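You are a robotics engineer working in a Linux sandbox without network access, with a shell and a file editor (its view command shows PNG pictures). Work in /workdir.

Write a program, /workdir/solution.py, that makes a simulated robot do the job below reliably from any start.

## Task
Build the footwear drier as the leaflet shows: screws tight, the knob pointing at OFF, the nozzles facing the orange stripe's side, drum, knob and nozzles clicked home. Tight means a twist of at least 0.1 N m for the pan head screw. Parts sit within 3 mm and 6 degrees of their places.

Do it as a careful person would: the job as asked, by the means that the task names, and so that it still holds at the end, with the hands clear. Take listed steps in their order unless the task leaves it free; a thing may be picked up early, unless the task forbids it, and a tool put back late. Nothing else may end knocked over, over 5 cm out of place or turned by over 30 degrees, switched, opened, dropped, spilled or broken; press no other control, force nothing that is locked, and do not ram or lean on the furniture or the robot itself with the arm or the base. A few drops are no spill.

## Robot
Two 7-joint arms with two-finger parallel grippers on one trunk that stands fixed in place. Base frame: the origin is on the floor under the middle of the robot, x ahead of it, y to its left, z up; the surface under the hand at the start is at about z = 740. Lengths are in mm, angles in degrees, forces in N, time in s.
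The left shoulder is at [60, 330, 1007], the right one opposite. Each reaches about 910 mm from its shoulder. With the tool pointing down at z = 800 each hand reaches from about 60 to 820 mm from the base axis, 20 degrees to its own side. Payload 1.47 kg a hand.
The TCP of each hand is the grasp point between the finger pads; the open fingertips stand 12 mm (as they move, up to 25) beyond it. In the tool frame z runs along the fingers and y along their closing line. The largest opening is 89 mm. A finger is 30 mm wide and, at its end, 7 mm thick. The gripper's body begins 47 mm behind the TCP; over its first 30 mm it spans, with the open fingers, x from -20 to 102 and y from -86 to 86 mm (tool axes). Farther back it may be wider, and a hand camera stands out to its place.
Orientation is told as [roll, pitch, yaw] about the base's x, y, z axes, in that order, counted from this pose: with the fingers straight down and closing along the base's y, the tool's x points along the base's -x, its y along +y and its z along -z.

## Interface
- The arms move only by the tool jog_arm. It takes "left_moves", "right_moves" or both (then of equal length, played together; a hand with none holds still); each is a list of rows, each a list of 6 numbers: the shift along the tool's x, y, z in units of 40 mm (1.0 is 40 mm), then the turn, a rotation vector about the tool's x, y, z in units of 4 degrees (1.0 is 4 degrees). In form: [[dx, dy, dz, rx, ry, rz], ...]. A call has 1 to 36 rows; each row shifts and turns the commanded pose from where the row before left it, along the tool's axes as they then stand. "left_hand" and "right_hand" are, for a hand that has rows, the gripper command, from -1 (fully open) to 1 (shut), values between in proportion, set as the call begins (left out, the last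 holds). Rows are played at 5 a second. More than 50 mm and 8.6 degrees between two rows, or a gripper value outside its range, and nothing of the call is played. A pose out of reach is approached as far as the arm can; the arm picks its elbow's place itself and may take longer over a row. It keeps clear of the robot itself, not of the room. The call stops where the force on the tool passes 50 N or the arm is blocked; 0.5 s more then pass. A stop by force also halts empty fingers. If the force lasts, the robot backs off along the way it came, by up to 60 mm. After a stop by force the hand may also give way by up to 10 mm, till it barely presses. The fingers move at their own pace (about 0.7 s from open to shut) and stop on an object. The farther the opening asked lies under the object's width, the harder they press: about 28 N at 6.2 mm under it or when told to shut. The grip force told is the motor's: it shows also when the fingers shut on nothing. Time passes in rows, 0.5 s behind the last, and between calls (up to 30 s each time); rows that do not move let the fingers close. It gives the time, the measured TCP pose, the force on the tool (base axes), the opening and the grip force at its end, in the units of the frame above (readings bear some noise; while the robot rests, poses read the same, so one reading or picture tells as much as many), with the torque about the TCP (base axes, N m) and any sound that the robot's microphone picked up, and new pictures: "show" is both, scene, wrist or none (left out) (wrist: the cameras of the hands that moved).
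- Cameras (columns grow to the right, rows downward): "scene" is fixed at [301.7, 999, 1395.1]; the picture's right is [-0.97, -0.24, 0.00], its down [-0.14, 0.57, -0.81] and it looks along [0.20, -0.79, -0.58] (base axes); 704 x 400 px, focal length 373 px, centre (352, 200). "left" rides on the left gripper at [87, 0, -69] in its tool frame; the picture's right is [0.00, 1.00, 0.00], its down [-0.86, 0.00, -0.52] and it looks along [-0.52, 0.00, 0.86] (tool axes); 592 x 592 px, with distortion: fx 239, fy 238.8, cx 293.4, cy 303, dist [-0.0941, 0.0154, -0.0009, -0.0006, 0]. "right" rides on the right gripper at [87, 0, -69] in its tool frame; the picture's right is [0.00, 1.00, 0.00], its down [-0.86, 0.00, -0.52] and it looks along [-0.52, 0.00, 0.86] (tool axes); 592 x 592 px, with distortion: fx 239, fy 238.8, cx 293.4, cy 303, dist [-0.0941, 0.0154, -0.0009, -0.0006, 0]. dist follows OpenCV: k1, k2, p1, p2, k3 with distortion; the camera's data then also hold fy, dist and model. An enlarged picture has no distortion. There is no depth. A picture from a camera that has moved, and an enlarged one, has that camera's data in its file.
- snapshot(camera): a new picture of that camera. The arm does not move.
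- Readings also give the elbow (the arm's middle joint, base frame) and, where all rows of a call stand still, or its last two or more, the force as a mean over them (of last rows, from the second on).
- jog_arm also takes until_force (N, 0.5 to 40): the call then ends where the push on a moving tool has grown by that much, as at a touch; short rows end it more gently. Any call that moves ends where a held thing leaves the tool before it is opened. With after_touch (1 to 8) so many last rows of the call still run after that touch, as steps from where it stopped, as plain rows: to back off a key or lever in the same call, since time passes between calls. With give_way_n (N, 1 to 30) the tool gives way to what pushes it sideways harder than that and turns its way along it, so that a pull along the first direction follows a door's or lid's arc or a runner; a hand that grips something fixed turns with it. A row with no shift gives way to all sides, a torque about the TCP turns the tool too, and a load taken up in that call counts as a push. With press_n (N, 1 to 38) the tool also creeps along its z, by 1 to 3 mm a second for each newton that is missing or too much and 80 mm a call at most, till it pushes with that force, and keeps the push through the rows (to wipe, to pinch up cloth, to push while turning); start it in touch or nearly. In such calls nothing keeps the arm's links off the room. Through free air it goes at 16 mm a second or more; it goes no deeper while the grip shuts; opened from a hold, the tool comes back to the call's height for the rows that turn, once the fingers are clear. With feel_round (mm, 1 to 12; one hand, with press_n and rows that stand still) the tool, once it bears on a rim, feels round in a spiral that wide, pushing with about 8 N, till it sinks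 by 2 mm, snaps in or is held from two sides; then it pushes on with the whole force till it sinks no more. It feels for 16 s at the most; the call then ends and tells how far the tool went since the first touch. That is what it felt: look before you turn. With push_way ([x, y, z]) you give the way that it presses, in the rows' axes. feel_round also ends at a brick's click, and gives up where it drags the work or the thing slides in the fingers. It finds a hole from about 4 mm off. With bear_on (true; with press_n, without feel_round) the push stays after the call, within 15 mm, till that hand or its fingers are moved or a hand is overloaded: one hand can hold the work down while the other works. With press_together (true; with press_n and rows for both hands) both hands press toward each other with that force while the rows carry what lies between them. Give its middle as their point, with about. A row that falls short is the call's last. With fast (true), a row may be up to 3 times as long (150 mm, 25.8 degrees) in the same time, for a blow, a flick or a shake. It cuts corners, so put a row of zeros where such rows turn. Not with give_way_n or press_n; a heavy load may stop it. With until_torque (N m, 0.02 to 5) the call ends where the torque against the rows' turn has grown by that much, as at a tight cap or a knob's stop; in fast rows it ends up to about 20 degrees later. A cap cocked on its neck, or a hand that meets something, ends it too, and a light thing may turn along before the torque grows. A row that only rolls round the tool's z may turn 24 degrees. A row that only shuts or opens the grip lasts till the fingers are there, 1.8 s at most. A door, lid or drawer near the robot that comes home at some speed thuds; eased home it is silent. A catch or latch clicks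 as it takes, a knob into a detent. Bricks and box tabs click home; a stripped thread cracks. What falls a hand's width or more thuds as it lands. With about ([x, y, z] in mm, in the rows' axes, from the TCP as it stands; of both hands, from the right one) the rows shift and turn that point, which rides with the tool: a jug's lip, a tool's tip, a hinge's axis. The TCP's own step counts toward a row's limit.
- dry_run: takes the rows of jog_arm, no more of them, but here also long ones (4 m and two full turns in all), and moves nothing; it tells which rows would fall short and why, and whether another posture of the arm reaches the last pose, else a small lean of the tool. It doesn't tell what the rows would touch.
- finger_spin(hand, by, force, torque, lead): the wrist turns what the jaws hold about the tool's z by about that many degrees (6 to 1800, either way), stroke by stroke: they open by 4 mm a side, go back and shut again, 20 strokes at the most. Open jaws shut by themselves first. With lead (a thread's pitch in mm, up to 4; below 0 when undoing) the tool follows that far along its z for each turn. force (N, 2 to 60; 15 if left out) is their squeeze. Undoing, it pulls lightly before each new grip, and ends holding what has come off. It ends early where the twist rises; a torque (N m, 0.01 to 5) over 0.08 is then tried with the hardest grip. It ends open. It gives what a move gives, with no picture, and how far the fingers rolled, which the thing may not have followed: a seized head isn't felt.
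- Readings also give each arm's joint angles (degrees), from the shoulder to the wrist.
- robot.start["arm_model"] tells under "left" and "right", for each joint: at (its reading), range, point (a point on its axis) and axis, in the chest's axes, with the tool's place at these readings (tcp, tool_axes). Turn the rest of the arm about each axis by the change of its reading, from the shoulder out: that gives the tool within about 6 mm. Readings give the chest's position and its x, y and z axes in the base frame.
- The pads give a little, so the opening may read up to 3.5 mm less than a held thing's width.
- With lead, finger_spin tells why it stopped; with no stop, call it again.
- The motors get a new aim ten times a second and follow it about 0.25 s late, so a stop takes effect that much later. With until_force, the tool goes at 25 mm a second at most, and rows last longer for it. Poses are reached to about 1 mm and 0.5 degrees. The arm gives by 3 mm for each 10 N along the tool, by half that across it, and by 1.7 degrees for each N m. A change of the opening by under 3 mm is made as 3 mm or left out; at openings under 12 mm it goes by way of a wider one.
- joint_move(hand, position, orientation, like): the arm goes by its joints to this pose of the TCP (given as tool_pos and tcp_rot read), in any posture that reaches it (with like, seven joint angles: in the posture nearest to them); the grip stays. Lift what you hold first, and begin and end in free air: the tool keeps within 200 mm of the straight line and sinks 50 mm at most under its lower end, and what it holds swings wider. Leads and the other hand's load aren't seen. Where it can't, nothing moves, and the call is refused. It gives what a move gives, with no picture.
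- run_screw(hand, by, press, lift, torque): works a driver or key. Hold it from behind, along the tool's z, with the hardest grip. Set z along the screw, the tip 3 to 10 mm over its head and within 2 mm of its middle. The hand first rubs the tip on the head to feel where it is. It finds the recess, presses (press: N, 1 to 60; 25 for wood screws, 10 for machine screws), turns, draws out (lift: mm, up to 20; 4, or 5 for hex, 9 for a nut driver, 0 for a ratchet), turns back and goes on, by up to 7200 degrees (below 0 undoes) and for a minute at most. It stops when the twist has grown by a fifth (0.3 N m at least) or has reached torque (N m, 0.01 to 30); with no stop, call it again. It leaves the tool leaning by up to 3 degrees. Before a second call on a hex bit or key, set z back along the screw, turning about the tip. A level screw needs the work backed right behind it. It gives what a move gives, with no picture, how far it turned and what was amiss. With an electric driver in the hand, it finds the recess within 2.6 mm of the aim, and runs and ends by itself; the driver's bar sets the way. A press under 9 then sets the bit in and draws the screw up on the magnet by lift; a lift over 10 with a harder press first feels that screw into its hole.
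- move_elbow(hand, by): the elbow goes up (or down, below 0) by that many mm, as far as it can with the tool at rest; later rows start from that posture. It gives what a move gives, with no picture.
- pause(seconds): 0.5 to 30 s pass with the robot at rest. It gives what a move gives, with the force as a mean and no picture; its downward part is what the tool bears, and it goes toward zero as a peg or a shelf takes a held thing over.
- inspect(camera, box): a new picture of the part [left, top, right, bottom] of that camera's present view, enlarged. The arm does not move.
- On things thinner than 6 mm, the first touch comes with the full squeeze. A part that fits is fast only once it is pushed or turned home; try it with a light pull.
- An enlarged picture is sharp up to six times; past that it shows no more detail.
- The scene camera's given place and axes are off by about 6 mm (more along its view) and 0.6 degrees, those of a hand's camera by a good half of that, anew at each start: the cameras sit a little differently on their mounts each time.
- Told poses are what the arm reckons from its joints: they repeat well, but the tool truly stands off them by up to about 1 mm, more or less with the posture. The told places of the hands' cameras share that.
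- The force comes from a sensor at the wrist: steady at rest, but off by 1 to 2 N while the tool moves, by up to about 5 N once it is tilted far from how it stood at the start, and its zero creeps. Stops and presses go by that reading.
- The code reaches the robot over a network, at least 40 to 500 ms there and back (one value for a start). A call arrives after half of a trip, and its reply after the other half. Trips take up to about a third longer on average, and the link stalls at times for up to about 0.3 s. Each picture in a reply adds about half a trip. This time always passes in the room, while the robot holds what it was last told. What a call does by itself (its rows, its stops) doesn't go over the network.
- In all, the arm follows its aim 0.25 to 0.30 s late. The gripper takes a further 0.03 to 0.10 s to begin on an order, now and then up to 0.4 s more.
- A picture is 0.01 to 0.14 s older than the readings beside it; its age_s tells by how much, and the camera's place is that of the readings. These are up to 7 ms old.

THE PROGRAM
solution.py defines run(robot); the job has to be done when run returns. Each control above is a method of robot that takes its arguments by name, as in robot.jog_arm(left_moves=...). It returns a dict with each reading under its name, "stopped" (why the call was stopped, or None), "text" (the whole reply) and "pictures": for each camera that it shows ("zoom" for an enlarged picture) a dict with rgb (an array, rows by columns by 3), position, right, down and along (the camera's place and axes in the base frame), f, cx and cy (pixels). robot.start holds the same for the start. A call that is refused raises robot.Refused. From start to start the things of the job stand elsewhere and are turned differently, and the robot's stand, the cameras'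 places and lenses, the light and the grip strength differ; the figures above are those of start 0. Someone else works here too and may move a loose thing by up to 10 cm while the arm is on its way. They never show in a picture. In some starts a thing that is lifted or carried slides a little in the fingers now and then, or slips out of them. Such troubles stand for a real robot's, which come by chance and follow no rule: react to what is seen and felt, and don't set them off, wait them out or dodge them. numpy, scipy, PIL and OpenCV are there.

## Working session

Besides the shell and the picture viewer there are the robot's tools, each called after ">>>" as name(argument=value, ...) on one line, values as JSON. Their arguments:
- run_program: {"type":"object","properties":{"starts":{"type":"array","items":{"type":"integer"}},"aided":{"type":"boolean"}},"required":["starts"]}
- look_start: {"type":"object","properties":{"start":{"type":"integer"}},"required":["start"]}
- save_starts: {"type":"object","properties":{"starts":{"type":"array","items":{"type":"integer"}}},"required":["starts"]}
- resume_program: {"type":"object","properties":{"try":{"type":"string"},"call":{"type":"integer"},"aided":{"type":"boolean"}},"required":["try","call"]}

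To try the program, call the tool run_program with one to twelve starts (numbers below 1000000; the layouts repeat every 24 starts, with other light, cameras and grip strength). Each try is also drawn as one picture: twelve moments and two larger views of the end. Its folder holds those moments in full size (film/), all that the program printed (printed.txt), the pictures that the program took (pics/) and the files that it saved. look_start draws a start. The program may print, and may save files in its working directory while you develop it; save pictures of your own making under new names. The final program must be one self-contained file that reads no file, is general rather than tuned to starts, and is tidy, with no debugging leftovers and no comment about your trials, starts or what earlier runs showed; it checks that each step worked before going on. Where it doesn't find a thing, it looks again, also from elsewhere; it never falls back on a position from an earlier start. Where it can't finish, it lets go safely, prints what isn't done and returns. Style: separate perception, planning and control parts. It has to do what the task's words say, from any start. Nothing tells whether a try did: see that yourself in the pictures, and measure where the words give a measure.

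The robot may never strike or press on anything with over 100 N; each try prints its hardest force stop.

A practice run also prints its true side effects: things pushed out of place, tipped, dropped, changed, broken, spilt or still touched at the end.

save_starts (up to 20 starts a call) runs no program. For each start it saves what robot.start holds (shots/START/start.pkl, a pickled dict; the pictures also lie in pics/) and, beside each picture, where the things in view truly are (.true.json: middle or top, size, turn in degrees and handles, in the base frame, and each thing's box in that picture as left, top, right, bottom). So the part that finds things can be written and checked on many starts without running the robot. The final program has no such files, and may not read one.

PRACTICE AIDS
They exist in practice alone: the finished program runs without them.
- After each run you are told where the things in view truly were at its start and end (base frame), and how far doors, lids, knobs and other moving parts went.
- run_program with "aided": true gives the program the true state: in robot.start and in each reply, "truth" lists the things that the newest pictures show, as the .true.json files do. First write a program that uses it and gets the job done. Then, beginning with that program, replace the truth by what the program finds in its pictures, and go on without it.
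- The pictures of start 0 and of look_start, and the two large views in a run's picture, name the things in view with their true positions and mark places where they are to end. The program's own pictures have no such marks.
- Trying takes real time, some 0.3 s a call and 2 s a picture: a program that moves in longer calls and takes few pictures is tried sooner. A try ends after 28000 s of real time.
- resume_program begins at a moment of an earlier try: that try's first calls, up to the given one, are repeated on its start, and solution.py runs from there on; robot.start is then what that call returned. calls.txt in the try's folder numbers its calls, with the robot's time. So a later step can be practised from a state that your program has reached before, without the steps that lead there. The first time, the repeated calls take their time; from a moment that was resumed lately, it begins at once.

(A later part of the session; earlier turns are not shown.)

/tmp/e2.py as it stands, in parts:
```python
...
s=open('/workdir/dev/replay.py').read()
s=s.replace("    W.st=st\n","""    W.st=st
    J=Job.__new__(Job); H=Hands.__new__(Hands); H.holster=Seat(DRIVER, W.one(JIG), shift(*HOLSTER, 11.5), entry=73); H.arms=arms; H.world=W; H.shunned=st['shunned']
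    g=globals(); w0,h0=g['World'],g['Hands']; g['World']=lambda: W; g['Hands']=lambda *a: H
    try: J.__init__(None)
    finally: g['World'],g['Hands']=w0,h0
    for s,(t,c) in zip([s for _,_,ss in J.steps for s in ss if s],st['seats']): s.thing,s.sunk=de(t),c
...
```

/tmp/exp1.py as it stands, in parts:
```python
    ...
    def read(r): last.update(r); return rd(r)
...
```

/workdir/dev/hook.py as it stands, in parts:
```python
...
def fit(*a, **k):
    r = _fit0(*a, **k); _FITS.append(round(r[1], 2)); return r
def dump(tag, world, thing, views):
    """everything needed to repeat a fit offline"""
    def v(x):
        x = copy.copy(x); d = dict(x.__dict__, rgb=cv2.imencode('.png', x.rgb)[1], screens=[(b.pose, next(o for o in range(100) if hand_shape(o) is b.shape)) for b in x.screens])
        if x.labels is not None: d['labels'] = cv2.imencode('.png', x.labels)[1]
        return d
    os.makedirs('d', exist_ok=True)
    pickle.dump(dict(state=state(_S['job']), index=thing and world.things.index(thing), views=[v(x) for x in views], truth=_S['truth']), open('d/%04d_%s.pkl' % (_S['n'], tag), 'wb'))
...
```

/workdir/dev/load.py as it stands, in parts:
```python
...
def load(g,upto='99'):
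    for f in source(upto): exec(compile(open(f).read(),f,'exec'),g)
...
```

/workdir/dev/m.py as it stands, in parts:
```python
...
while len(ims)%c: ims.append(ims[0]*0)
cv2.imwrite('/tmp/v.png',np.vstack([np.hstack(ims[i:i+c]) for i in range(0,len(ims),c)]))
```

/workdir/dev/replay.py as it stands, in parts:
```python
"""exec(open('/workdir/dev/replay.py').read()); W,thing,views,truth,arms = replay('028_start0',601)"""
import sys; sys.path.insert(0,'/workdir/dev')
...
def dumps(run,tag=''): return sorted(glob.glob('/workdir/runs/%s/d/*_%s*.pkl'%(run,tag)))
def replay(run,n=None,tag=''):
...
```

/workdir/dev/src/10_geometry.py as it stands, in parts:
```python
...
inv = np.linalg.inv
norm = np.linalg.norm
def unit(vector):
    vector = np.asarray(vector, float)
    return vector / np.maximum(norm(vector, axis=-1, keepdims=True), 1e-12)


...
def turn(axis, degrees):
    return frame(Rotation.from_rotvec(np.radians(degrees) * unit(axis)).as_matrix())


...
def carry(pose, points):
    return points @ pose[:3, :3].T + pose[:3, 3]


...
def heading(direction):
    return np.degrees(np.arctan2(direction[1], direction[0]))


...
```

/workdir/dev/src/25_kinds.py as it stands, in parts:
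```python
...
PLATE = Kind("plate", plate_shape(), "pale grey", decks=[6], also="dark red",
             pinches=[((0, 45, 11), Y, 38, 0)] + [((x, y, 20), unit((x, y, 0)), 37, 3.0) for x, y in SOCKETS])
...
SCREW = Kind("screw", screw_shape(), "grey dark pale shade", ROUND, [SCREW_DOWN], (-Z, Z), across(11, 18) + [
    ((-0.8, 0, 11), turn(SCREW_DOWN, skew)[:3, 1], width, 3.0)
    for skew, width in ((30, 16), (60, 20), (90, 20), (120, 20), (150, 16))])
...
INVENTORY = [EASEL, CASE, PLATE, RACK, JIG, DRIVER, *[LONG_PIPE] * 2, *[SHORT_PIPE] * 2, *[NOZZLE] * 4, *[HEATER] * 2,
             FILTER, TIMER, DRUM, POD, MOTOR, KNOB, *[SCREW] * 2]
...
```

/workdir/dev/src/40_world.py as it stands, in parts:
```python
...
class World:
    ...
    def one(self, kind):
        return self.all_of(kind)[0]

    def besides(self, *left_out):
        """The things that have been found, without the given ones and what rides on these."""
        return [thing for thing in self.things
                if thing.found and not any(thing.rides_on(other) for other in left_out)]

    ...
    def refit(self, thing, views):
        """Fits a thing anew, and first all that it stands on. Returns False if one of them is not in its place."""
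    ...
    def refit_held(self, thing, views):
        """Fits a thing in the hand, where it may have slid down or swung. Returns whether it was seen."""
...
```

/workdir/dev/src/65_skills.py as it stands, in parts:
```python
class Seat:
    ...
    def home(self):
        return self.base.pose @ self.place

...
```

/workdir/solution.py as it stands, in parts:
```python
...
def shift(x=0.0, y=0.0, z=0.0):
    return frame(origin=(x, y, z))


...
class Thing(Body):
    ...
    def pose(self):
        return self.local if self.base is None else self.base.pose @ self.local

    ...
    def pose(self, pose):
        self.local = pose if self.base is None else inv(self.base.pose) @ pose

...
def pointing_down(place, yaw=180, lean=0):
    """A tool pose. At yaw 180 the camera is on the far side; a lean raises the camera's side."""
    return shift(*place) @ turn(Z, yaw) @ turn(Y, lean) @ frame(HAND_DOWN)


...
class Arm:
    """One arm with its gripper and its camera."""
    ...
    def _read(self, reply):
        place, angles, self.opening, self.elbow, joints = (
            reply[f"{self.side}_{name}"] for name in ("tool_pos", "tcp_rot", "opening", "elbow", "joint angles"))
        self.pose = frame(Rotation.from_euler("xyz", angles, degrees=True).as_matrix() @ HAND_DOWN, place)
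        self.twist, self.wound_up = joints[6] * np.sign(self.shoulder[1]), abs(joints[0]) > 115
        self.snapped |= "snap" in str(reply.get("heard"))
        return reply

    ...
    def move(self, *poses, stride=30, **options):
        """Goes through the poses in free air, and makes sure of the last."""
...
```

```bash
cd /workdir; cat dev/ins.py; python dev/ins.py nozzle 031 032 | cut -c1-220 | head -40; cat dev/src/10* | sed -n 1,292p | grep -n "^def \|^class \|    def " 
```

```text
import re,glob,sys,collections
out=collections.defaultdict(list)
for f in sorted(sum((glob.glob('/workdir/runs/%s_start*/log.txt'%r) for r in sys.argv[2:]),[])):
    L=open(f).read().splitlines(); g=''
    for i,l in enumerate(L):
        m=re.search(r'GRASP (.*) [lr] c\S+ (w\d+)',l)
        if m: g,w=m.groups()
        if 'insert:' in l:
            z=float(re.search(r'place (\S+)',l).group(1)); hs=[]
            for x in L[i+1:i+90]:
                m=re.search(r'press=(\S+) \[\S+ \S+ (\S+)\]',x)
                if m and m.group(1)!='1.5': hs.append('%s%.0f'%('' if m.group(1)=='6' else '>',float(m.group(2))-z))
                if 'measure' in x or 'TROUBLE' in x: break
            out[g].append('%s:%s %s%s'%(f.split('/')[3][1:].replace('_start','/'),w,','.join(hs).replace(',>','>'),'!' if 'TROUBLE' in x else ''))
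for k in sys.argv[1].split(','):
    for g in out:
        if k in g: print(g,' | '.join(x for x in out[g] if k=='filter' or len(x.split()[-1])>3 or '!' in x),'n=%d'%len(out[g]))
nozzle 31/1:w33 >-26>-30 | 31/1:w53 >-27>-33 | 31/11:w33 10>5 | 31/11:w33 27,21! | 31/11:w53 11>6 | 31/3:w33 >11>6>6 | 31/3:w33 >10>5>6 | 31/3:w33 11>6 | 31/3:w33 >8>5>5 | 31/4:w33 10>6 | 31/4:w33 11>6 | 31/4:w53 >8>4>4 
35:def unit(vector):
40:def frame(axes=np.eye(3), origin=(0, 0, 0)):
46:def shift(x=0.0, y=0.0, z=0.0):
50:def turn(axis, degrees):
54:def about(point, motion):
59:def carry(pose, points):
63:def carry_all(poses, points):
68:def moved(poses, shifts):
75:def shifted(poses, shifts):
80:def twist_of(pose):
85:def pose_of(twist):
89:def varied(pose, pivot, twists):
96:def between(start, end, share):
101:def gap(a, b):
107:def angle_between(a, b):
111:def swing(a, b):
119:def heading(direction):
123:def bearing(degrees):
127:def wrap(degrees):
131:def lathe(*profile, at=(0, 0), sides=32):
137:def slab(*profile, at=(0, 0)):
143:def along_lines(starts, ends, spacing):
151:class Solid:
154:    def __init__(self, corners, cavity=None, sharp=True):
163:    def distance(self, points):
168:    def _crossing(self, eye, points, grown):
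176:    def hides(self, eye, points, slack):
193:    def edges(self, spacing):
205:    def frame_points(self):
208:    def skin(self, spacing):
223:class Shape:
226:    def __init__(self, solids, lines=(), spacing=2.0, tolerance=0.35):
241:    def skin(self):
245:    def distance(self, points):
248:    def outline(self, eye):
256:class Body:
259:    def __init__(self, shape, pose):
263:    def centre(self):
266:    def skin(self):
269:    def depth_of(self, points):
277:    def hides(self, eye, points, slack=1.5):
```

```bash
cd /workdir; python dev/ins.py nozzle,filter,motor,drum,heater,timer,plate,pod,knob,pipe,screwdriver 031 032 | cut -c1-900; sed -n 151,292p dev/src/10*
```

```text
nozzle 31/1:w33 >-26>-30 | 31/1:w53 >-27>-33 | 31/11:w33 10>5 | 31/11:w33 27,21! | 31/11:w53 11>6 | 31/3:w33 >11>6>6 | 31/3:w33 >10>5>6 | 31/3:w33 11>6 | 31/3:w33 >8>5>5 | 31/4:w33 10>6 | 31/4:w33 11>6 | 31/4:w53 >8>4>4 | 31/5:w33 11>6 | 31/5:w33 11>7 | 31/7:w33 11>6 | 31/9:w53 10>5 | 31/9:w33 >10>5>4 | 31/9:w33 10>6 | 32/10:w33 10>5 | 32/10:w53 >9>4>4 | 32/10:w33 10>6 | 32/13:w33 10>6 | 32/13:w33 10>6 | 32/13:w53 10>5 | 32/15:w53 10>5 | 32/15:w33 15,15,10>9! n=36
filter 31/1:w70 >10>-0>-0 | 31/11:w70 1 | 31/2:w70 0 | 31/3:w70 >6>-1>-0 | 31/4:w70 0 | 31/5:w70 10>-1 | 31/7:w70 10>0 | 31/8:w70 11>-0 | 31/9:w70 7>0 | 32/0:w70 8>-1 | 32/10:w70 >11>11>17>16>14>11>12>16>11>11>16>16>16! | 32/10:w70 >11>11>10>10>10>-0>-0 | 32/12:w70 1 | 32/13:w70 >11>16>11>14>11! | 32/13:w70 11,16,11,11,10,10>0 | 32/14:w70 13,13! | 32/14:w70 12,12! | 32/14:w70 11,11! | 32/14:w70 11,11,11,12,15,11,16,11,16,16,16,16,16! | 32/15:w70 6>0 | 32/16:w70 >8>0>0 | 32/17:w70 >10>10>1>1 | 32/18:w70 5>0 | 32/19:w70 10>1 n=24
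motor 31/6:w36 ! n=20
drum 31/1:w52 >0>0 | 32/10:w52 >-0>0 | 32/16:w52 >-0>0 | 32/19:w52 >0>0 n=19
heater 32/10:w50 >-0>-0 | 32/10:w50 >0>0 | 32/16:w50 >-0>-0 n=37
timer  n=18
plate 31/2:w38 4>4! | 32/19:w38 6,6,8,6,8,6,8,6,8,6,8,6,8! | 32/19:w38 6! | 32/19:w38 8,5,5,6,8,5,8,5,7,5,6,6,8! | 32/19:w37 3>3! | 32/19:w38 6,6,8,8,8,6,8,6,8,6,8,6,8! | 32/19:w38 6,6,6,6,6,9,6,6,6,6,6,8,6! | 32/19:w37 6,7,7,6,6,7,8,7,7,7,10,10,11! n=26
pod 31/1:w30 >-0>-0 | 32/10:w30 >-1>-0 n=11
knob 31/1:w31 >2>2 | 31/4:w31 10>1 n=11
long pipe 31/1:w26 >1>1>1 | 31/1:w26 >1>1 | 31/2:w26 >1>1 | 31/2:w26 >-11>-10 | 31/3:w26 >0>1 | 31/4:w26 >24>1>1 | 31/9:w26 >0>0 | 31/9:w26 >26>26>26>26>26>26>2>2>2 n=22
short pipe 31/1:w26 >0>0 | 31/1:w26 >-14>-15 | 31/11:w26 >1>1>1 | 31/3:w26 >0>0 | 31/3:w26 >1>1>1 | 31/4:w26 >1>1 | 32/10:w26 >0>0 | 32/10:w26 >0>0 | 32/13:w26 >0>1 n=20
screwdriver 31/11:w32 67>67! | 31/11:w32 66>66! | 31/11:w32 72,72,72,72,72,72,72,72,72,72,72,72,-1 | 31/11:w32 73,73,-0 | 31/11:w32 72,72,72,72,72,72,72,72,72,72,72,72,31>-0 | 31/2:w32 39>-1 | 31/3:w32 58>58! | 31/3:w32 68>67! | 31/3:w32 68>68! | 31/3:w32 68>68! | 31/3:w32 68>68! | 31/3:w32 58>58! | 31/7:w32 55>0 | 31/7:w32 73,0 | 32/0:w32 37>0 | 32/10:w32 57,57,0 | 32/10:w32 63,-4 | 32/13:w32 66,-1 | 32/13:w32 57,58,0 | 32/15:w32 72,-1 n=50
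class Solid:
    """A convex body, which may have a convex cavity. Sharp ones show their creases."""

    def __init__(self, corners, cavity=None, sharp=True):
        self.hull = ConvexHull(corners)
        self.corners = corners[self.hull.vertices]
        self.planes = np.unique(np.round(self.hull.equations, 5), axis=0)
        self.sharp = sharp
        self.cavity = None if cavity is None else Solid(cavity)
        self.centre = (corners.min(0) + corners.max(0)) / 2
        self.radius = norm(corners - self.centre, axis=1).max()

    def distance(self, points):
        """How far points lie outside the body (a lower bound); below zero inside."""
        outside = (points @ self.planes[:, :3].T + self.planes[:, 3]).max(1)
        return outside if self.cavity is None else np.maximum(outside, -self.cavity.distance(points))

    def _crossing(self, eye, points, grown):
        """The stretch of each ray from the eye (0) to a point (1) that lies within the convex hull."""
        first = self.planes[:, :3] @ eye + self.planes[:, 3] - grown
        slope = (points - eye) @ self.planes[:, :3].T
        slope[np.abs(slope) < 1e-9] = 1e-9
        at = -first / slope
        return np.where(slope < 0, at, 0).max(1), np.where(slope > 0, at, 9).min(1)

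    def hides(self, eye, points, slack):
        """Which points the body hides from the eye; the last stretch (slack) of each ray does not count."""
        rays = points - eye
        lengths = norm(rays, axis=1)
        nearest = np.clip(rays @ (self.centre - eye) / lengths ** 2, 0, 1)
        close = np.flatnonzero(norm(eye + nearest[:, None] * rays - self.centre, axis=1) < self.radius)
        hidden = np.zeros(len(points), bool)
        if len(close):
            enter, leave = self._crossing(eye, points[close], -0.2)
            leave = np.minimum(leave, 1 - slack / lengths[close])
            hit = enter < leave
            if self.cavity is not None:
                free_from, free_to = self.cavity._crossing(eye, points[close], 0.2)
                hit &= (enter < free_from) | (leave > free_to)
            hidden[close] = hit
        return hidden

    def edges(self, spacing):
        """Rows of: a point on an edge, the edge's direction, and the normals of the two faces that meet there."""
        hull = self.hull
        face, corner = np.nonzero(hull.neighbors > np.arange(len(hull.neighbors))[:, None])
        one, other = hull.equations[face, :3], hull.equations[hull.neighbors[face, corner], :3]
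        starts = hull.points[hull.simplices[face, (corner + 1) % 3]]
        ends = hull.points[hull.simplices[face, (corner + 2) % 3]]
        real = (one * other).sum(1) < 0.99999
        points, line = along_lines(starts[real], ends[real], spacing)
        return np.c_[points, unit(ends - starts)[real][line], one[real][line], other[real][line]]

    def frame_points(self):
        return np.vstack([self.corners, self.edges(25)[:, :3]])

    def skin(self, spacing):
        """Points spread evenly over the surface."""
        pieces = []
        for a, b, c in self.hull.points[self.hull.simplices]:
            count = int(np.ceil(2 * max(norm(b - a), norm(c - a), norm(c - b)) / spacing))
            i, j = np.nonzero(np.add.outer(np.arange(count + 1), np.arange(count + 1)) <= count)
            pieces.append(a + np.outer(i / count, b - a) + np.outer(j / count, c - a))
        points = np.vstack(pieces)
        points = points[np.unique(np.round(points / spacing), axis=0, return_index=True)[1]]
        if self.cavity is not None:
            points = np.vstack([points, self.cavity.skin(spacing)])
            points = points[self.distance(points) < 0.05]
        return points


class Shape:
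    """Solids that make up one thing, with the closed lines (rims, marks) that show on them, true to some tolerance."""

    def __init__(self, solids, lines=(), spacing=2.0, tolerance=0.35):
        self.solids, self.spacing, self.tolerance = solids, spacing, tolerance
        self.corners = np.vstack([solid.corners for solid in solids] or lines)
        self.centre = (self.corners.min(0) + self.corners.max(0)) / 2
        self.radius = norm(self.corners - self.centre, axis=1).max()
        edges = [solid.edges(spacing) for solid in solids]
        creases = [solid.sharp & ((e[:, 6:9] * e[:, 9:]).sum(1) < 0.9) for solid, e in zip(solids, edges)]
        for loop in lines:
            ends = np.roll(loop, -1, axis=0)
            points, line = along_lines(loop, ends, spacing)
            edges.append(np.c_[points, unit(ends - loop)[line], np.zeros((len(points), 6))])
            creases.append(np.ones(len(points), bool))
        self.edges, self.creases = np.vstack(edges), np.concatenate(creases)

    def skin(self):
        points = np.vstack([solid.skin(1.5 * self.spacing) for solid in self.solids])
        return np.random.default_rng(0).permutation(points[self.distance(points) > -0.3])

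    def distance(self, points):
        return np.min([solid.distance(points) for solid in self.solids], axis=0)

    def outline(self, eye):
        """Points and directions of the edges that face the eye: creases and the silhouette."""
        toward = eye - self.edges[:, :3]
        one, other = (toward * self.edges[:, 6:9]).sum(1) >= 0, (toward * self.edges[:, 9:]).sum(1) >= 0
        shown = (one != other) | (self.creases & one)
        return self.edges[shown, :3], self.edges[shown, 3:6]


class Body:
    """A shape at a pose."""

    def __init__(self, shape, pose):
        self.shape, self.pose = shape, pose

    @property
    def centre(self):
        return carry(self.pose, self.shape.centre)

    def skin(self):
        return carry(self.pose, self.shape.skin)

    def depth_of(self, points):
        """How deep the points lie in the body; below zero outside."""
        local = carry(inv(self.pose), points)
        depth = self.shape.radius - norm(local - self.shape.centre, axis=1)
        near = depth > -20
        depth[near] = -self.shape.distance(local[near])
        return depth

    def hides(self, eye, points, slack=1.5):
        back = inv(self.pose)
        eye, points = carry(back, eye), carry(back, points)
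        rays = points - eye
        nearest = np.clip(rays @ (self.shape.centre - eye) / (rays * rays).sum(1), 0, 1)
        hidden = np.zeros(len(points), bool)
        close = np.flatnonzero(norm(eye + nearest[:, None] * rays - self.shape.centre, axis=1) < self.shape.radius)
        for solid in self.shape.solids:
            if not len(close):
                break
            hit = solid.hides(eye, points[close], slack)
            hidden[close[hit]] = True
            close = close[~hit]
        return hidden
```

```bash
cd /workdir; cat dev/screws.py; python dev/screws.py 031 032 | cut -c1-260 | head -60
```

```text
import re,glob,sys
for f in sorted(sum((glob.glob('/workdir/runs/%s_start*/log.txt'%r) for r in sys.argv[1:]),[])):
    L=open(f).read().splitlines(); g=''
    for i,l in enumerate(L):
        if 'GRASP screw ' in l: g=re.search(r'lean \S+',l).group(0)
        if 'insert:' in l and 'entry 16' in l:
            z=float(re.search(r'place (\S+)',l).group(1)); held=[x for x in L[max(0,i-8):i] if 'held screw' in x][-1]
            hs=[]
            for x in L[i+1:i+60]:
                m=re.search(r'until=2 \[\S+ \S+ (\S+)\]',x)
                if m: hs.append('%.1f%s'%(float(m.group(1))-z,'T' if 'TOUCH' in x else ''))
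                if 'measure screw' in x or 'TROUBLE' in x: break
            print(f.split('/')[3][:12].replace('start',''),l.split()[1],g,'held',re.search(r'\[([^\]]*)\]',held).group(1).split(',')[-1],re.sub(r' ','',held.split('ERR')[-1]),' '.join(hs),'->',(re.search(r'(\S+)\] d',x).group(1)+' '+x.split('tilt')[-1][:6]) if 'measure' in x else x[:40])
031_1 #365 lean 56/22 held  0.83 [-0.3,0.5,1.3]tilt0/1 11.6 -> 0.79  0/0 
031_1 #444 lean 56/22 held  0.74 [-0.0,0.2,1.5]tilt0/0 12.2 -> 0.82  1/0 
031_11 #518 lean 22/56 held  0.83 [-0.6,0.6,-1.9]tilt0/2 11.7 -> 0.75  1/0 
031_11 #613 lean 56/22 held  0.78 [-0.5,-0.3,1.3]tilt0/1 11.4 -> 0.77  1/0 
031_2 #479 lean 56/22 held  0.67 [0.3,-0.2,1.5]tilt0/3 17.5T 17.5T 11.7 -> 0.76  0/0 
031_2 #513 lean 56/22 held  0.75 [0.5,-0.8,0.9]tilt0/1 12.1 -> 0.64  0/0 
031_3 #415 lean 56/22 held  0.83 [0.5,-1.5,1.3]tilt1/2 10.9 -> 0.75  0/0 
031_3 #443 lean 56/22 held  0.74 [0.2,1.0,1.5]tilt1/3 10.9 -> 0.68  0/0 
031_4 #482 lean 56/22 held  0.74 [-1.3,-0.8,1.5]tilt1/3 10.7 -> 0.73  1/0 
031_4 #530 lean 56/22 held  0.63 [-0.6,-1.4,0.5]tilt1/4 17.5T 17.4T 12.5 -> 0.69  0/0 
031_5 #374 lean 56/22 held  0.73 [0.2,-0.2,0.8]tilt0/3 12.6 -> 0.61  0/0 
031_5 #401 lean 56/22 held  0.69 [-0.6,0.5,1.2]tilt0/2 11.1 -> 0.77  0/0 
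031_7 #428 lean 56/22 held  0.79 [0.4,0.5,1.5]tilt0/1 10.8 -> 0.71  0/0 
031_7 #454 lean 56/22 held  0.83 [-0.5,0.2,1.7]tilt2/4 13.2 -> 0.72  0/0 
031_8 #428 lean 56/22 held  0.72 [0.1,0.3,1.5]tilt0/1 10.8 -> 0.67  1/0 
031_9 #436 lean 56/22 held  0.68 [-0.8,-1.0,1.4]tilt0/4 11.2 -> 0.7  0/0 
031_9 #488 lean 56/22 held  0.77 [0.1,-0.2,0.7]tilt1/2 11.1 -> 0.8  0/0 
032_0 #393 lean 56/22 held  0.39 [0.1,0.3,1.6]tilt1/6 11.1 -> 0.77  1/0 
032_0 #441 lean 56/22 held  0.78 [-0.1,-0.7,2.0]tilt1/2 12.8 -> 0.45  0/24 
032_0 #631 lean 0/0 held  0.75 [-3.0,-2.7,-5.1]tilt0/31 10.9 -> 0.52  1/79 
032_10 #536 lean 56/22 held  0.73 [-0.2,0.4,1.0]tilt1/6 12.1 -> 0.7  0/0 
032_10 #591 lean 56/22 held  0.63 [1.4,-0.4,1.1]tilt1/7 16.4T 11.7 -> 0.79  1/0 
032_12 #352 lean 56/22 held  0.62 [-0.1,0.2,1.1]tilt0/3 11.0 -> 0.58  0/0 
032_13 #478 lean 56/22 held  0.69 [-0.0,0.2,2.3]tilt1/4 10.9 -> 0.58  0/15 
032_13 #531 lean 56/22 held  0.76 [0.1,-0.1,1.7]tilt0/1 16.8T 16.8T 11.2 -> 0.8  0/0 
032_15 #477 lean 22/22 held  0.69 [-1.1,-1.7,-0.5]tilt0/2 12.7 -> 0.63  1/0 
032_15 #577 lean 56/22 held  0.65 [0.0,-0.4,1.4]tilt1/5 11.2 -> 0.54  1/0 
032_16 #404 lean 56/22 held  0.68 [-0.1,0.7,1.6]tilt1/2 12.6 -> 0.75  0/0 
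032_16 #456 lean 56/22 held  0.64 [-0.9,4.9,-3.2]tilt0/33 11.4T -> 0.26  0/79 
032_17 #459 lean 52/22 held  0.73 [0.6,0.2,0.9]tilt0/3 10.7 -> 0.46  0/67 
032_18 #436 lean 56/22 held  0.83 [0.1,-0.1,1.4]tilt1/2 12.6 -> 0.67  1/0 
```

```bash
cd /workdir; awk '/STEP 9 /,/STEP 11 /' runs/032_start10/log.txt | cut -c1-190 | head -70
```

```text
 816.7 #469 STEP 9 install plate cpu 82 rss 302
 816.7 #469  plan ok 
 816.7 #469 GRASP plate l c1.7 w38 lean 0/0 tw -17/-90 [689.0, 488.0, 770.0]->[650.0, 209.0, 821.0] FINAL
 825.3 #473   locate plate 0.73 at [696.0, 443.0, 748.0] d[0.2, -1.1, 0.2, 0.0, 0.0, 0.0] ERR[-0.8, 0.4, 0.7] tilt 0/0 yaw+0 
 829.6 #475    . l jog_ until=8 [689.0, 486.9, 769.0] F [-0.1, -0.1, 0.3] o 51.8   
 831.2 #476   grasped True o 38.2 
 838.6 #479    . l jog_ until=12 [649.7, 208.9, 850.2] F [-0.2, 0.0, -1.8] o 38.2   
 839.7 #481   held plate [0.75, 0.79] d[-0.1, 0.0, 0.1, 0.0, -0.1, -0.4] ERR[-0.1, 1.2, 0.8] tilt 0/0 yaw+0 
 839.7 #481     refit case True 0.0 d[-0.0, -0.0, -0.2, 0.0, 0.0, 0.0] ERR[-1.2, 0.4, 0.5] tilt 0/0 yaw+0 
 839.7 #481  insert: tool z at place 821.8 entry 7.0 loose 0.0 idle -1.8
 844.7 #483    . l jog_ until=4 [650.5, 209.4, 822.6] F [-0.3, 0.4, -0.4] o 38.2   
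 847.7 #484    . l jog_ press=6 [650.1, 209.6, 822.5] F [0.9, -0.5, 2.7] o 38.2   
 850.3 #485    . l jog_ press=1.5 [651.4, 210.0, 823.0] F [-0.8, 0.1, 0.3] o 38.2   
 855.2 #491     refit case True 0.75 d[1.2, 0.7, 0.6, 0.0, 0.0, 0.1] ERR[0.1, 1.1, 1.1] tilt 0/0 yaw+0 
 855.2 #491   measure plate [0.75, 0.81] d[1.2, 0.6, 0.8, 0.2, 0.0, 0.1] ERR[0.0, 1.1, 0.8] tilt 0/0 yaw+0 
 855.2 #491 STEP 10 install screw cpu 84 rss 302
 855.2 #491  plan ok 
 855.2 #491 GRASP screw l c11.8 w11 lean 0/0 tw 76/94 [453.0, 543.0, 768.0]->[615.0, 583.0, 768.0] 
 872.2 #494    . l jog_ until=12 [452.6, 541.8, 838.3] F [0.0, -0.3, 0.3] o 18.4   
 873.3 #497   locate screw 0.65 at [453.0, 548.0, 745.0] d[1.9, -0.5, 0.0, -5.2, -0.0, 0.0] ERR[1.0, -0.2, 0.3] tilt 79/79 
 873.3 #497   grasped False o 18.4 
 873.3 #497  plan ok 
 873.3 #497 GRASP screw l c12.6 w11 lean 0/0 tw 80/93 [451.0, 553.0, 767.0]->[609.0, 593.0, 767.0] 
 877.0 #501   locate screw 0.63 at [453.0, 548.0, 745.0] d[0.1, 0.1, -0.0, -2.9, -0.0, 0.0] ERR[1.0, -0.1, 0.3] tilt 79/79 
 881.6 #503    . l jog_ until=8 [451.0, 552.3, 768.6] F [-0.1, -0.2, 0.2] o 18.4   
 884.6 #504    . l jog_ until=3 [451.1, 552.3, 765.8] F [-0.2, -0.3, 0.8] o 18.4 TOUCH  
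 885.5 #505    . l jog_ until=8 [450.5, 553.1, 766.6] F [-0.3, -0.3, 0.1] o 18.4   
 886.5 #506   grasped True o 10.8 
 891.0 #511   held screw [0.68, 0.72] d[0.0, -0.5, 0.4, 0.5, -0.3, -0.0] ERR[1.2, -0.5, 1.3] tilt 78/79 
 892.4 #512    . l jog_ until=6 [608.7, 593.6, 826.5] F [-0.4, 0.0, 0.2] o 10.8   
 895.4 #513    . l jog_ until=6 [609.1, 593.2, 770.1] F [-0.3, -0.1, 0.3] o 10.8   
 897.8 #514    . l jog_ until=3 [609.1, 593.3, 766.6] F [-0.1, 0.0, 0.6] o 10.8 TOUCH  
 901.2 #517  plan ok 
 901.2 #517 GRASP screw l c7.6 w11 lean 56/22 tw -134/47 [603.0, 603.0, 768.0]->[633.0, 321.0, 829.0] FINAL
 915.5 #521    . l move by=107 [604.1, 603.5, 838.9] F [0.1, -0.1, -0.1] o 19.4   
 916.5 #524   locate screw 0.65 at [612.0, 590.0, 745.0] d[-0.2, 2.4, -0.0, 1.0, -0.0, -0.0] ERR[-0.0, 2.2, 0.5] tilt 79/79 
 921.3 #526    . l jog_ until=8 [603.0, 606.4, 769.4] F [-0.4, 0.0, -0.1] o 19.4   
 924.2 #527    . l jog_ until=3 [602.8, 606.6, 766.5] F [-0.2, -0.5, 1.0] o 19.4 TOUCH  
 925.0 #528    . l jog_ until=8 [603.1, 605.4, 767.3] F [0.0, 0.2, -0.1] o 19.4   
 926.0 #529   grasped True o 10.8 
 938.2 #533    . l jog_ until=12 [632.8, 320.6, 854.3] F [-0.2, -0.2, 0.4] o 10.8   
 939.2 #536   held screw [0.69, 0.73] d[0.7, -0.5, 0.1, 1.6, -0.6, -0.0] ERR[-0.2, 0.4, 1.0] tilt 1/6 
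 939.2 #536     refit case True 0.7 d[-0.8, -1.8, 0.1, -0.0, -0.0, 0.1] ERR[-0.7, -0.6, 1.1] tilt 0/0 yaw+0 
 939.2 #536     refit plate True 0.78 d[-0.7, -1.7, 0.1, -0.0, -0.0, 0.0] ERR[-0.6, -0.6, 0.7] tilt 0/0 yaw+0 
 939.2 #536  insert: tool z at place 816.6 entry 16.0 loose 6.0 idle 0.2
 942.5 #538    . l jog_ until=3 [631.5, 319.1, 836.1] F [-0.2, -0.2, -0.2] o 10.8   
 946.1 #539    . l jog_ until=2 [631.3, 320.2, 828.7] F [-0.1, -0.1, 0.1] o 10.8   
 950.8 #545     refit case True 0.7 d[-0.3, -0.3, -0.3, 0.0, 0.0, -0.1] ERR[-1.0, -0.9, 0.9] tilt 0/0 yaw+0 
 950.8 #545     refit plate True 0.74 d[-0.1, -0.1, -0.2, -0.0, -0.0, -0.1] ERR[-0.7, -0.7, 0.4] tilt 0/0 yaw+0 
 950.8 #545   measure screw [0.7, 0.74, 0.7] d[0.3, -0.3, -0.5, -0.5, 0.5, -0.0] ERR[-0.2, -0.8, 0.2] tilt 0/0 
 950.8 #545 STEP 11 install screw cpu 90 rss 302
```

```bash
cd /workdir; cat dev/build.sh; cat > /tmp/exp_acc.py <<'EOF'

def run(robot):
    arm = Arm(robot, 'left')
    rng = np.random.default_rng(0)
    for place, yaw in (((632, 320, 900), 130), ((560, 200, 900), 220)):
        goal = pointing_down(place, yaw, 22)
        arm.move(goal)
        cmd = arm.pose.copy()
        print('at', np.round(arm.pose[:3, 3], 1))
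        def step(d, n=1, **k):
            nonlocal cmd
            before = arm.pose[:3, 3].copy()
            local = cmd[:3, :3].T @ np.array(d, float) / n / 40
            arm._read(robot.jog_arm(left_moves=[[*local, 0, 0, 0]] * n, **k))
            cmd = shift(*d) @ cmd
            print('step', np.round(d, 1), k, 'moved', np.round(arm.pose[:3, 3] - before, 1), 'dev', np.round(arm.pose[:3, 3] - cmd[:3, 3], 1))
        step((0, 0, -10), 5, until_force=3)
        step((0, 0, -3), 6, until_force=2)
        step((0, 0, 0))
        step((0, 0, 2), 2)
        step((0, 8, 0), 2)
        for _ in range(4):
            step((cmd[:3, 3] * 0 + rng.normal(size=3) * (0.6, 0.6, 0)))
        step((0, 0, -1), 2, until_force=2)
        step((0, 0, -1), 2, until_force=2)
        step((0, 0, -1), 2, until_force=2)
        step((0, 0, -4), 8, until_force=2)
        step((0, 0, 0))
        step((0, 0, 8), 2)
        step((0, 0, -2), 1)
        step((0, 0, -2), 1)
        step((0, 0, -2), 1)
        step((0, 0, -2), 1)
        arm.aim = arm.pose
EOF
dev/build.sh /tmp/exp_acc.py; tail -3 solution.py
```

```text
#!/bin/bash
# build.sh [extra files]: concatenates the sources (and development hooks) into solution.py
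cd /workdir; cat dev/src/*.py "$@" > solution.py; python3 -m py_compile solution.py && wc -l solution.py
2778 solution.py
        step((0, 0, -2), 1)
        step((0, 0, -2), 1)
        arm.aim = arm.pose
```

>>> run_program(starts=[0])

```text
start 0: the program ran to its end; ended at 52 s after 40 calls; force stops 0; side effects: none; picture: runs/033_start0/film.png
truly, at the start (base frame, mm): drier case middle [693.0, 137.0, 769.0], turned 93.0 degrees; blower motor middle [554.0, 74.0, 755.0], turned -84.0 degrees; clockwork timer middle [407.0, 290.0, 771.0], turned 99.0 degrees; air filter middle [451.0, 46.0, 760.0], turned -29.0 degrees; heater block middle [532.0, 156.0, 760.0], turned 17.0 degrees; heater block middle [416.0, -130.0, 760.0], turned -77.0 degrees; socket plate middle [650.0, 458.0, 755.0], turned 179.0 degrees; scent pod middle [502.0, 382.0, 752.0], turned -112.0 degrees; long pipe middle [722.0, -224.0, 830.0], turned -88.0 degrees; long pipe middle [720.0, -160.0, 830.0], turned -88.0 degrees; short pipe middle [700.0, -347.0, 790.0], turned 9.0 degrees; short pipe middle [480.0, 195.0, 790.0], turned 31.0 degrees; blower drum middle [403.0, 202.0, 748.0], turned -160.0 degrees; pan head screw middle [512.0, 646.0, 744.0], turned 103.0 degrees; pan head screw middle [464.0, 589.0, 744.0], turned -103.0 degrees; timer knob middle [565.0, 260.0, 748.0], turned 122.0 degrees
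truly, at the end (base frame, mm): drier case middle [693.0, 137.0, 769.0], turned 93.0 degrees; blower motor middle [554.0, 74.0, 755.0], turned -84.0 degrees; clockwork timer middle [407.0, 290.0, 771.0], turned 99.0 degrees; air filter middle [451.0, 46.0, 760.0], turned -29.0 degrees; heater block middle [532.0, 156.0, 760.0], turned 17.0 degrees; heater block middle [416.0, -130.0, 760.0], turned -77.0 degrees; socket plate middle [650.0, 458.0, 755.0], turned 179.0 degrees; scent pod middle [502.0, 382.0, 752.0], turned -112.0 degrees; long pipe middle [722.0, -224.0, 830.0], turned -88.0 degrees; long pipe middle [720.0, -160.0, 830.0], turned -88.0 degrees; short pipe middle [700.0, -347.0, 790.0], turned 9.0 degrees; short pipe middle [480.0, 195.0, 790.0], turned 31.0 degrees; blower drum middle [403.0, 202.0, 748.0], turned -160.0 degrees; pan head screw middle [512.0, 646.0, 744.0], turned 103.0 degrees; pan head screw middle [464.0, 589.0, 744.0], turned -103.0 degrees; timer knob middle [565.0, 260.0, 748.0], turned 122.0 degrees
force': 2} moved [ 0.   0.2 -2.7] dev [-0.4  0.  -0.7]
step [0 0 0] {} moved [ 0.   0.  -0.8] dev [-0.4  0.  -1.5]
step [0 0 2] {} moved [-0.1 -0.1  2. ] dev [-0.5 -0.1 -1.5]
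step [0 8 0] {} moved [0.2 8.2 0.2] dev [-0.3  0.1 -1.3]
step [ 0.1 -0.1  0. ] {} moved [ 0.   0.  -0.2] dev [-0.4  0.2 -1.5]
step [ 0.1 -0.3  0. ] {} moved [0. 0. 0.] dev [-0.4  0.5 -1.5]
step [0.8 0.6 0. ] {} moved [0.8 0.2 0.1] dev [-0.4  0.1 -1.4]
step [-0.8 -0.4  0. ] {} moved [-1.2 -0.3  0.8] dev [-0.9  0.2 -0.6]
step [ 0  0 -1] {'until_force': 2} moved [ 0.2 -0.1 -0.9] dev [-0.7  0.1 -0.5]
step [ 0  0 -1] {'until_force': 2} moved [ 0.1 -0.2 -2.1] dev [-0.6 -0.1 -1.6]
step [ 0  0 -1] {'until_force': 2} moved [ 0.3  0.1 -0.7] dev [-0.3  0.  -1.3]
step [ 0  0 -4] {'until_force': 2} moved [-0.4  0.  -4.7] dev [-0.7  0.  -2. ]
step [0 0 0] {} moved [ 0.1 -0.1  0.3] dev [-0.6 -0.1 -1.7]
step [0 0 8] {} moved [-0.2 -0.1  8.3] dev [-0.8 -0.2 -1.4]
step [ 0  0 -2] {} moved [ 0.1  0.1 -2. ] dev [-0.7 -0.1 -1.4]
step [ 0  0 -2] {} moved [ 0.   0.1 -2.3] dev [-0.7  0.  -1.7]
step [ 0  0 -2] {} moved [-0.1 -0.1 -2.2] dev [-0.8 -0.1 -1.9]
step [ 0  0 -2] {} moved [-0.1  0.1 -2. ] dev [-0.9  0.  -1.9]
at [560.7 199.7 899.9]
step [  0   0 -10] {'until_force': 3} moved [  0.1   0.4 -10.5] dev [ 0.1  0.4 -0.5]
step [ 0  0 -3] {'until_force': 2} moved [-0.2 -0.2 -2.8] dev [-0.1  0.2 -0.3]
step [0 0 0] {} moved [ 0.1 -0.1  0.1] dev [ 0.   0.1 -0.2]
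step [0 0 2] {} moved [0.1 0.1 2.2] dev [0.1 0.2 0. ]
step [0 8 0] {} moved [ 0.   7.2 -0.1] dev [ 0.1 -0.6 -0.1]
step [-1.4 -0.1  0. ] {} moved [-1.2  0.6 -0.3] dev [ 0.3  0.1 -0.4]
step [-0.4 -0.3  0. ] {} moved [-0.8 -0.7  0.1] dev [-0.1 -0.2 -0.3]
step [0.2 0.6 0. ] {} moved [1.  0.7 0.2] dev [ 0.7 -0.2 -0.1]
step [ 0.8 -0.4  0. ] {} moved [ 0.  -0.1 -0.1] dev [-0.1  0.1 -0.2]
step [ 0  0 -1] {'until_force': 2} moved [ 0.1 -0.3 -1.1] dev [-0.  -0.2 -0.3]
step [ 0  0 -1] {'until_force': 2} moved [ 0.1  0.1 -1.3] dev [ 0.1 -0.1 -0.6]
step [ 0  0 -1] {'until_force': 2} moved [ 0.1 -0.3 -1. ] dev [ 0.2 -0.4 -0.6]
step [ 0  0 -4] {'until_force': 2} moved [-0.3  0.1 -4.4] dev [-0.1 -0.3 -1. ]
step [0 0 0] {} moved [ 0.1 -0.1  0.2] dev [-0.  -0.4 -0.8]
step [0 0 8] {} moved [0.4 0.6 7.3] dev [ 0.4  0.2 -1.5]
step [ 0  0 -2] {} moved [ 0.1 -0.2 -2. ] dev [ 0.5  0.  -1.5]
step [ 0  0 -2] {} moved [ 0.  -0.3 -2.3] dev [ 0.5 -0.3 -1.8]
step [ 0  0 -2] {} moved [-0.1  0.1 -1. ] dev [ 0.4 -0.2 -0.8]
step [ 0  0 -2] {} moved [ 0.2  0.2 -2.7] dev [ 0.6  0.  -1.5]
```

```bash
cd /workdir; cp dev/src/*.py /tmp/ 2>/dev/null; cat > /tmp/t1.py <<'EOF'
exec(open('/workdir/dev/replay.py').read())
import os
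rows=[]; tiles=[]
for run in sorted(glob.glob('/workdir/runs/03[12]_start*')):
    run=os.path.basename(run)
    for f in dumps(run,'held'):
        d=pickle.load(open(f,'rb'))
        if d['index'] is None or d['index']<len(INVENTORY)-2: continue
        W,thing,views,truth,arms=replay(f)
        plate=W.one(PLATE)
        if plate.base is None: continue
        seat=min((s for s in W.seats if s.kind is SCREW),key=lambda s: norm(s.home[:3,3]-thing.pose[:3,3]))
        if norm((seat.home[:3,3]-thing.pose[:3,3])[:2])>8: continue
        W.refit_held(thing,views); W.refit(plate,views)
        ts=min((t for t in truth if t['name']=='pan head screw'),key=lambda t: norm(t['centre']-thing.centre)); tp=[t for t in truth if t['name']=='socket plate'][0]
        if not rows: print(ts,tp)
        hole=carry(seat.home,16*Z)
        loc,sup=fit(plate,views[1:],(1,1,0.01,0.01,0.01,0.01),W.besides(plate),pivot=hole)
        hole2=carry(loc@inv(plate.pose),hole)
        TP=shift(*tp['centre'])@turn(Z,tp['yaw'])@shift(z=-15)
        thole=carry(TP@seat.place,16*Z)
        eye=views[0].eye; ray=unit(thing.centre-eye); s=unit(ray*(1,1,0)); a=np.cross(Z,s)
        e=(thing.centre-hole)-(ts['centre']-thole); e2=(thing.centre-hole2)-(ts['centre']-thole)
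        c=e2-ray*e2[2]/ray[2]; c1=e-ray*e[2]/ray[2]
        rows.append([e@s,e@a,e[2],c1@s,c@s,c@a,ts.get('tilt',0),np.degrees(np.arcsin(-ray[2])),sup])
        print(run,os.path.basename(f)[:4],np.round(rows[-1],1),ts['yaw'],round(heading(s)))
        tiles.append(cv2.resize(views[-1].rgb,(300,300)))
rows=np.array(rows); print(np.median(rows,0).round(2),rows.std(0).round(2))
tiles=tiles[-12:]
cv2.imwrite('/tmp/v.png',np.vstack([np.hstack(tiles[i:i+4]) for i in (0,4,8)])[...,::-1])
EOF
python /tmp/t1.py
```

```text
{'name': 'pan head screw', 'centre': [687.0, 309.0, 829.0], 'size': [11.0, 11.0, 20.0], 'yaw': 73.0, 'tilt': 1, 'foot_top_z': [819.0, 839.0]} {'name': 'socket plate', 'centre': [684.0, 214.0, 807.0], 'size': [211.0, 161.0, 30.0], 'yaw': -92.0, 'tilt': 0, 'foot_top_z': [792.0, 822.0]}
031_start1 0365 [-1.1 -0.2  0.4 -0.1 -0.3 -0.4  1.  24.   0.9] 73.0 -92
031_start1 0444 [-0.5  0.4  0.6  0.9  0.5  0.3  0.  23.9  0.9] 39.0 -92
031_start11 0518 [ 0.3  0.3 -1.2  0.2  0.5  0.4  2.  80.9  0.8] 115.0 -70
031_start11 0613 [ 0.2  0.1  0.3  0.9  0.7 -0.3  1.  24.1  0.9] 11.0 -154
031_start2 0479 [-1.1  0.3  1.1  1.4  0.7  0.   3.  24.8  0.8] -99.0 105
031_start2 0513 [ 0.2  0.6  0.6  1.5  0.9  0.3  1.  25.   0.8] 105.0 -75
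031_start3 0415 [ 0.5  0.   0.3  1.1  1.  -0.2  2.  23.6  0.8] 89.0 -93
031_start3 0443 [-0.1  0.5  0.1  0.3 -0.   0.3  3.  23.5  0.8] -93.0 86
031_start4 0482 [-0.4 -0.6  1.   1.8  1.6 -1.   3.  24.6  0.8] 72.0 -92
031_start4 0530 [-2.5 -1.   1.  -0.4 -0.4 -0.9  4.  24.4  0.8] -68.0 89
031_start5 0374 [-0.4  0.6  0.4  0.7  0.6  0.2  3.  22.6  0.8] 74.0 -90
031_start5 0401 [-0.8  0.5  1.3  2.4  1.5  0.   2.  22.7  0.8] -58.0 105
031_start7 0428 [-0.8  0.1  0.5  0.3  0.2 -0.   1.  23.6  0.9] 88.0 -105
031_start7 0454 [-1.2 -0.   1.   1.   0.7 -0.3  4.  23.6  0.8] -93.0 90
031_start8 0428 [-0.7  0.   0.7  1.   1.  -0.1  1.  23.8  0.8] 86.0 -117
031_start9 0436 [-1.4  0.2  1.   0.9  0.4  0.   4.  24.4  0.8] -79.0 86
031_start9 0488 [-0.5 -0.1  0.1 -0.2 -0.4 -0.1  2.  23.7  0.9] -2.0 161
032_start0 0393 [-1.1 -0.2  1.2  1.7  1.3 -0.5  6.  23.7  0.8] -103.0 96
032_start0 0441 [-1.2 -1.   1.   1.1  0.8 -1.2  2.  23.8  0.8] 78.0 -84
032_start0 0625 [ 5.  -1.6 -0.5  4.4  4.5 -1.7 26.  45.9  0.9] -118.0 -174
032_start0 0631 [-3.2 -1.1 -5.1 -3.6 -3.2 -0.7 31.  85.6  0.9] -65.0 23
032_start10 0536 [-1.2  0.8  0.4 -0.4 -0.7  0.7  6.  24.2  0.8] 49.0 -116
032_start10 0591 [-0.9 -0.3  0.  -0.9 -1.  -0.8  7.  24.8  0.8] -98.0 94
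032_start12 0352 [-2.1  1.   4.3  7.   7.4  0.8  3.  25.2  0.6] 102.0 -57
032_start12 0540 [-0.2  0.7  5.1 10.7 10.8 -0.5  2.  25.   0.2] 152.0 -162
032_start12 0544 [-0.1  0.7  5.  10.6  9.9  0.2  2.  25.   0.2] 152.0 -162
032_start12 0575 [-0.9  0.2  5.   9.9  9.9  0.3  3.  25.2  0.2] 148.0 -162
032_start12 0579 [-0.7  0.2  5.   9.9  9.8  0.2  3.  25.2  0.2] 148.0 -162
032_start12 0608 [-0.6 -0.4  5.  10.  10.3 -0.6  2.  25.1  0.2] 152.0 -161
032_start12 0612 [-0.5 -0.5  5.  10.1 10.4 -0.7  2.  25.1  0.2] 152.0 -161
032_start12 0684 [ 0.2  1.6  5.2 11.2 11.   1.4  2.  25.2  0.1] 152.0 -162
032_start12 0688 [ 0.2  1.6  5.2 11.2 10.8  1.6  2.  25.2  0.1] 152.0 -162
032_start13 0478 [-1.1 -0.8  1.3  1.8  1.6 -0.9  4.  25.2  0.9] -14.0 150
032_start13 0531 [-0.8  0.9  1.   1.3  1.2  0.4  1.  25.3  0.8] -58.0 105
032_start15 0477 [ 0.9  0.4 -0.9  0.5  0.2  0.1  2.  66.4  0.9] -27.0 -146
032_start15 0577 [-0.5 -0.5  0.8  1.2  0.8 -0.8  5.  23.9  0.8] 104.0 -100
032_start16 0404 [-0.2  0.5  1.   2.1  1.9  0.4  2.  23.9  0.9] -57.0 137
032_start16 0450 [ 4.5 -0.4 -0.4  3.6  3.3 -0.6  6.  23.5  0.8] -116.0 77
032_start16 0456 [ 3.  -0.1 -3.6  0.5  0.4 -0.6 33.  55.8  0.9] -89.0 106
032_start17 0459 [-2.6 -1.5  0.8 -0.9 -1.1 -1.6  3.  23.9  0.9] 160.0 157
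032_start18 0436 [-1.1  0.2  1.1  1.4  1.1 -0.1  2.  23.6  0.8] 96.0 -107
[-0.56  0.13  0.96  1.17  0.85 -0.12  2.   24.45  0.83] [ 1.53  0.71  2.3   4.05  4.09  0.69  7.31 14.91  0.26]
```

```bash
cd /workdir; cat /tmp/busy.py; cat > /tmp/t2.py <<'EOF'
exec(open('/workdir/dev/replay.py').read())
import os
items=[]
for run in sorted(glob.glob('/workdir/runs/03[12]_start*')):
    run=os.path.basename(run)
    for f in dumps(run,'locate')+dumps(run,'measure'):
        d=pickle.load(open(f,'rb'))
        if d['index'] is None or d['index']<len(INVENTORY)-2: continue
        items.append(f)
print(len(items))
import collections
print(collections.Counter((f.split('/')[3],f.split('_')[-1][:-4]) for f in items))
pickle.dump(items,open('/tmp/screw_items.pkl','wb'))
EOF
python /tmp/t2.py
```

```text
exec(open('/workdir/dev/replay.py').read())
ims=[]
for run,n,tag in (('032_start16',492,'locate'),('032_start12',417,'locate'),('032_start17',488,'locate'),('032_start0',450,'measure'),('032_start12',317,'locate'),('032_start0',592,'locate')):
    W,t,views,truth,arms=replay(run,n,tag); v=[v for v in views if v.labels is None][-1]
    scale=v.focal[0]/norm(t.heart-v.eye)
    light=cv2.GaussianBlur(np.log(v.rgb.astype(np.float32)+25),(0,0),max(.15*scale,.7))
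    slope=scale/8*np.sqrt((cv2.Sobel(light,-1,1,0)**2+cv2.Sobel(light,-1,0,1)**2).mean(2))
    b=slope**4/(slope**4+.1**4)
    k=cv2.getStructuringElement(cv2.MORPH_ELLIPSE,(int(2.5*scale)|1,)*2)
    c=cv2.morphologyEx(cv2.morphologyEx(b,cv2.MORPH_CLOSE,k),cv2.MORPH_OPEN,k)
    print(v.size,scale)
    ims.append([cv2.resize(x,(225,225),interpolation=cv2.INTER_AREA) for x in (v.rgb,np.uint8(np.dstack([b]*3)*255),np.uint8(np.dstack([c]*3)*255))])
save([x[j] for j in range(3) for x in ims],6)
719
Counter({('032_start16', 'locate'): 168, ('032_start0', 'locate'): 144, ('031_start8', 'locate'): 43, ('031_start11', 'measure'): 36, ('032_start12', 'locate'): 21, ('032_start17', 'locate'): 21, ('032_start0', 'measure'): 20, ('032_start13', 'measure'): 16, ('031_start2', 'measure'): 14, ('032_start18', 'locate'): 14, ('031_start1', 'measure'): 13, ('032_start15', 'locate'): 13, ('031_start7', 'measure'): 12, ('032_start17', 'measure'): 12, ('031_start3', 'measure'): 11, ('032_start10', 'measure'): 11, ('032_start16', 'measure'): 11, ('031_start11', 'locate'): 10, ('031_start5', 'measure'): 10, ('032_start13', 'locate'): 10, ('031_start1', 'locate'): 9, ('032_start15', 'measure'): 9, ('031_start2', 'locate'): 8, ('031_start8', 'measure'): 8, ('032_start10', 'locate'): 8, ('032_start18', 'measure'): 8, ('031_start4', 'locate'): 7, ('031_start9', 'locate'): 7, ('031_start9', 'measure'): 7, ('032_start12', 'measure'): 7, ('031_start4', 'measure'): 6, ('032_start19', 'locate'): 6, ('031_start5', 'locate'): 5, ('031_start7', 'locate'): 5, ('031_start3', 'locate'): 4, ('032_start14', 'locate'): 3, ('031_start6', 'locate'): 2})
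```

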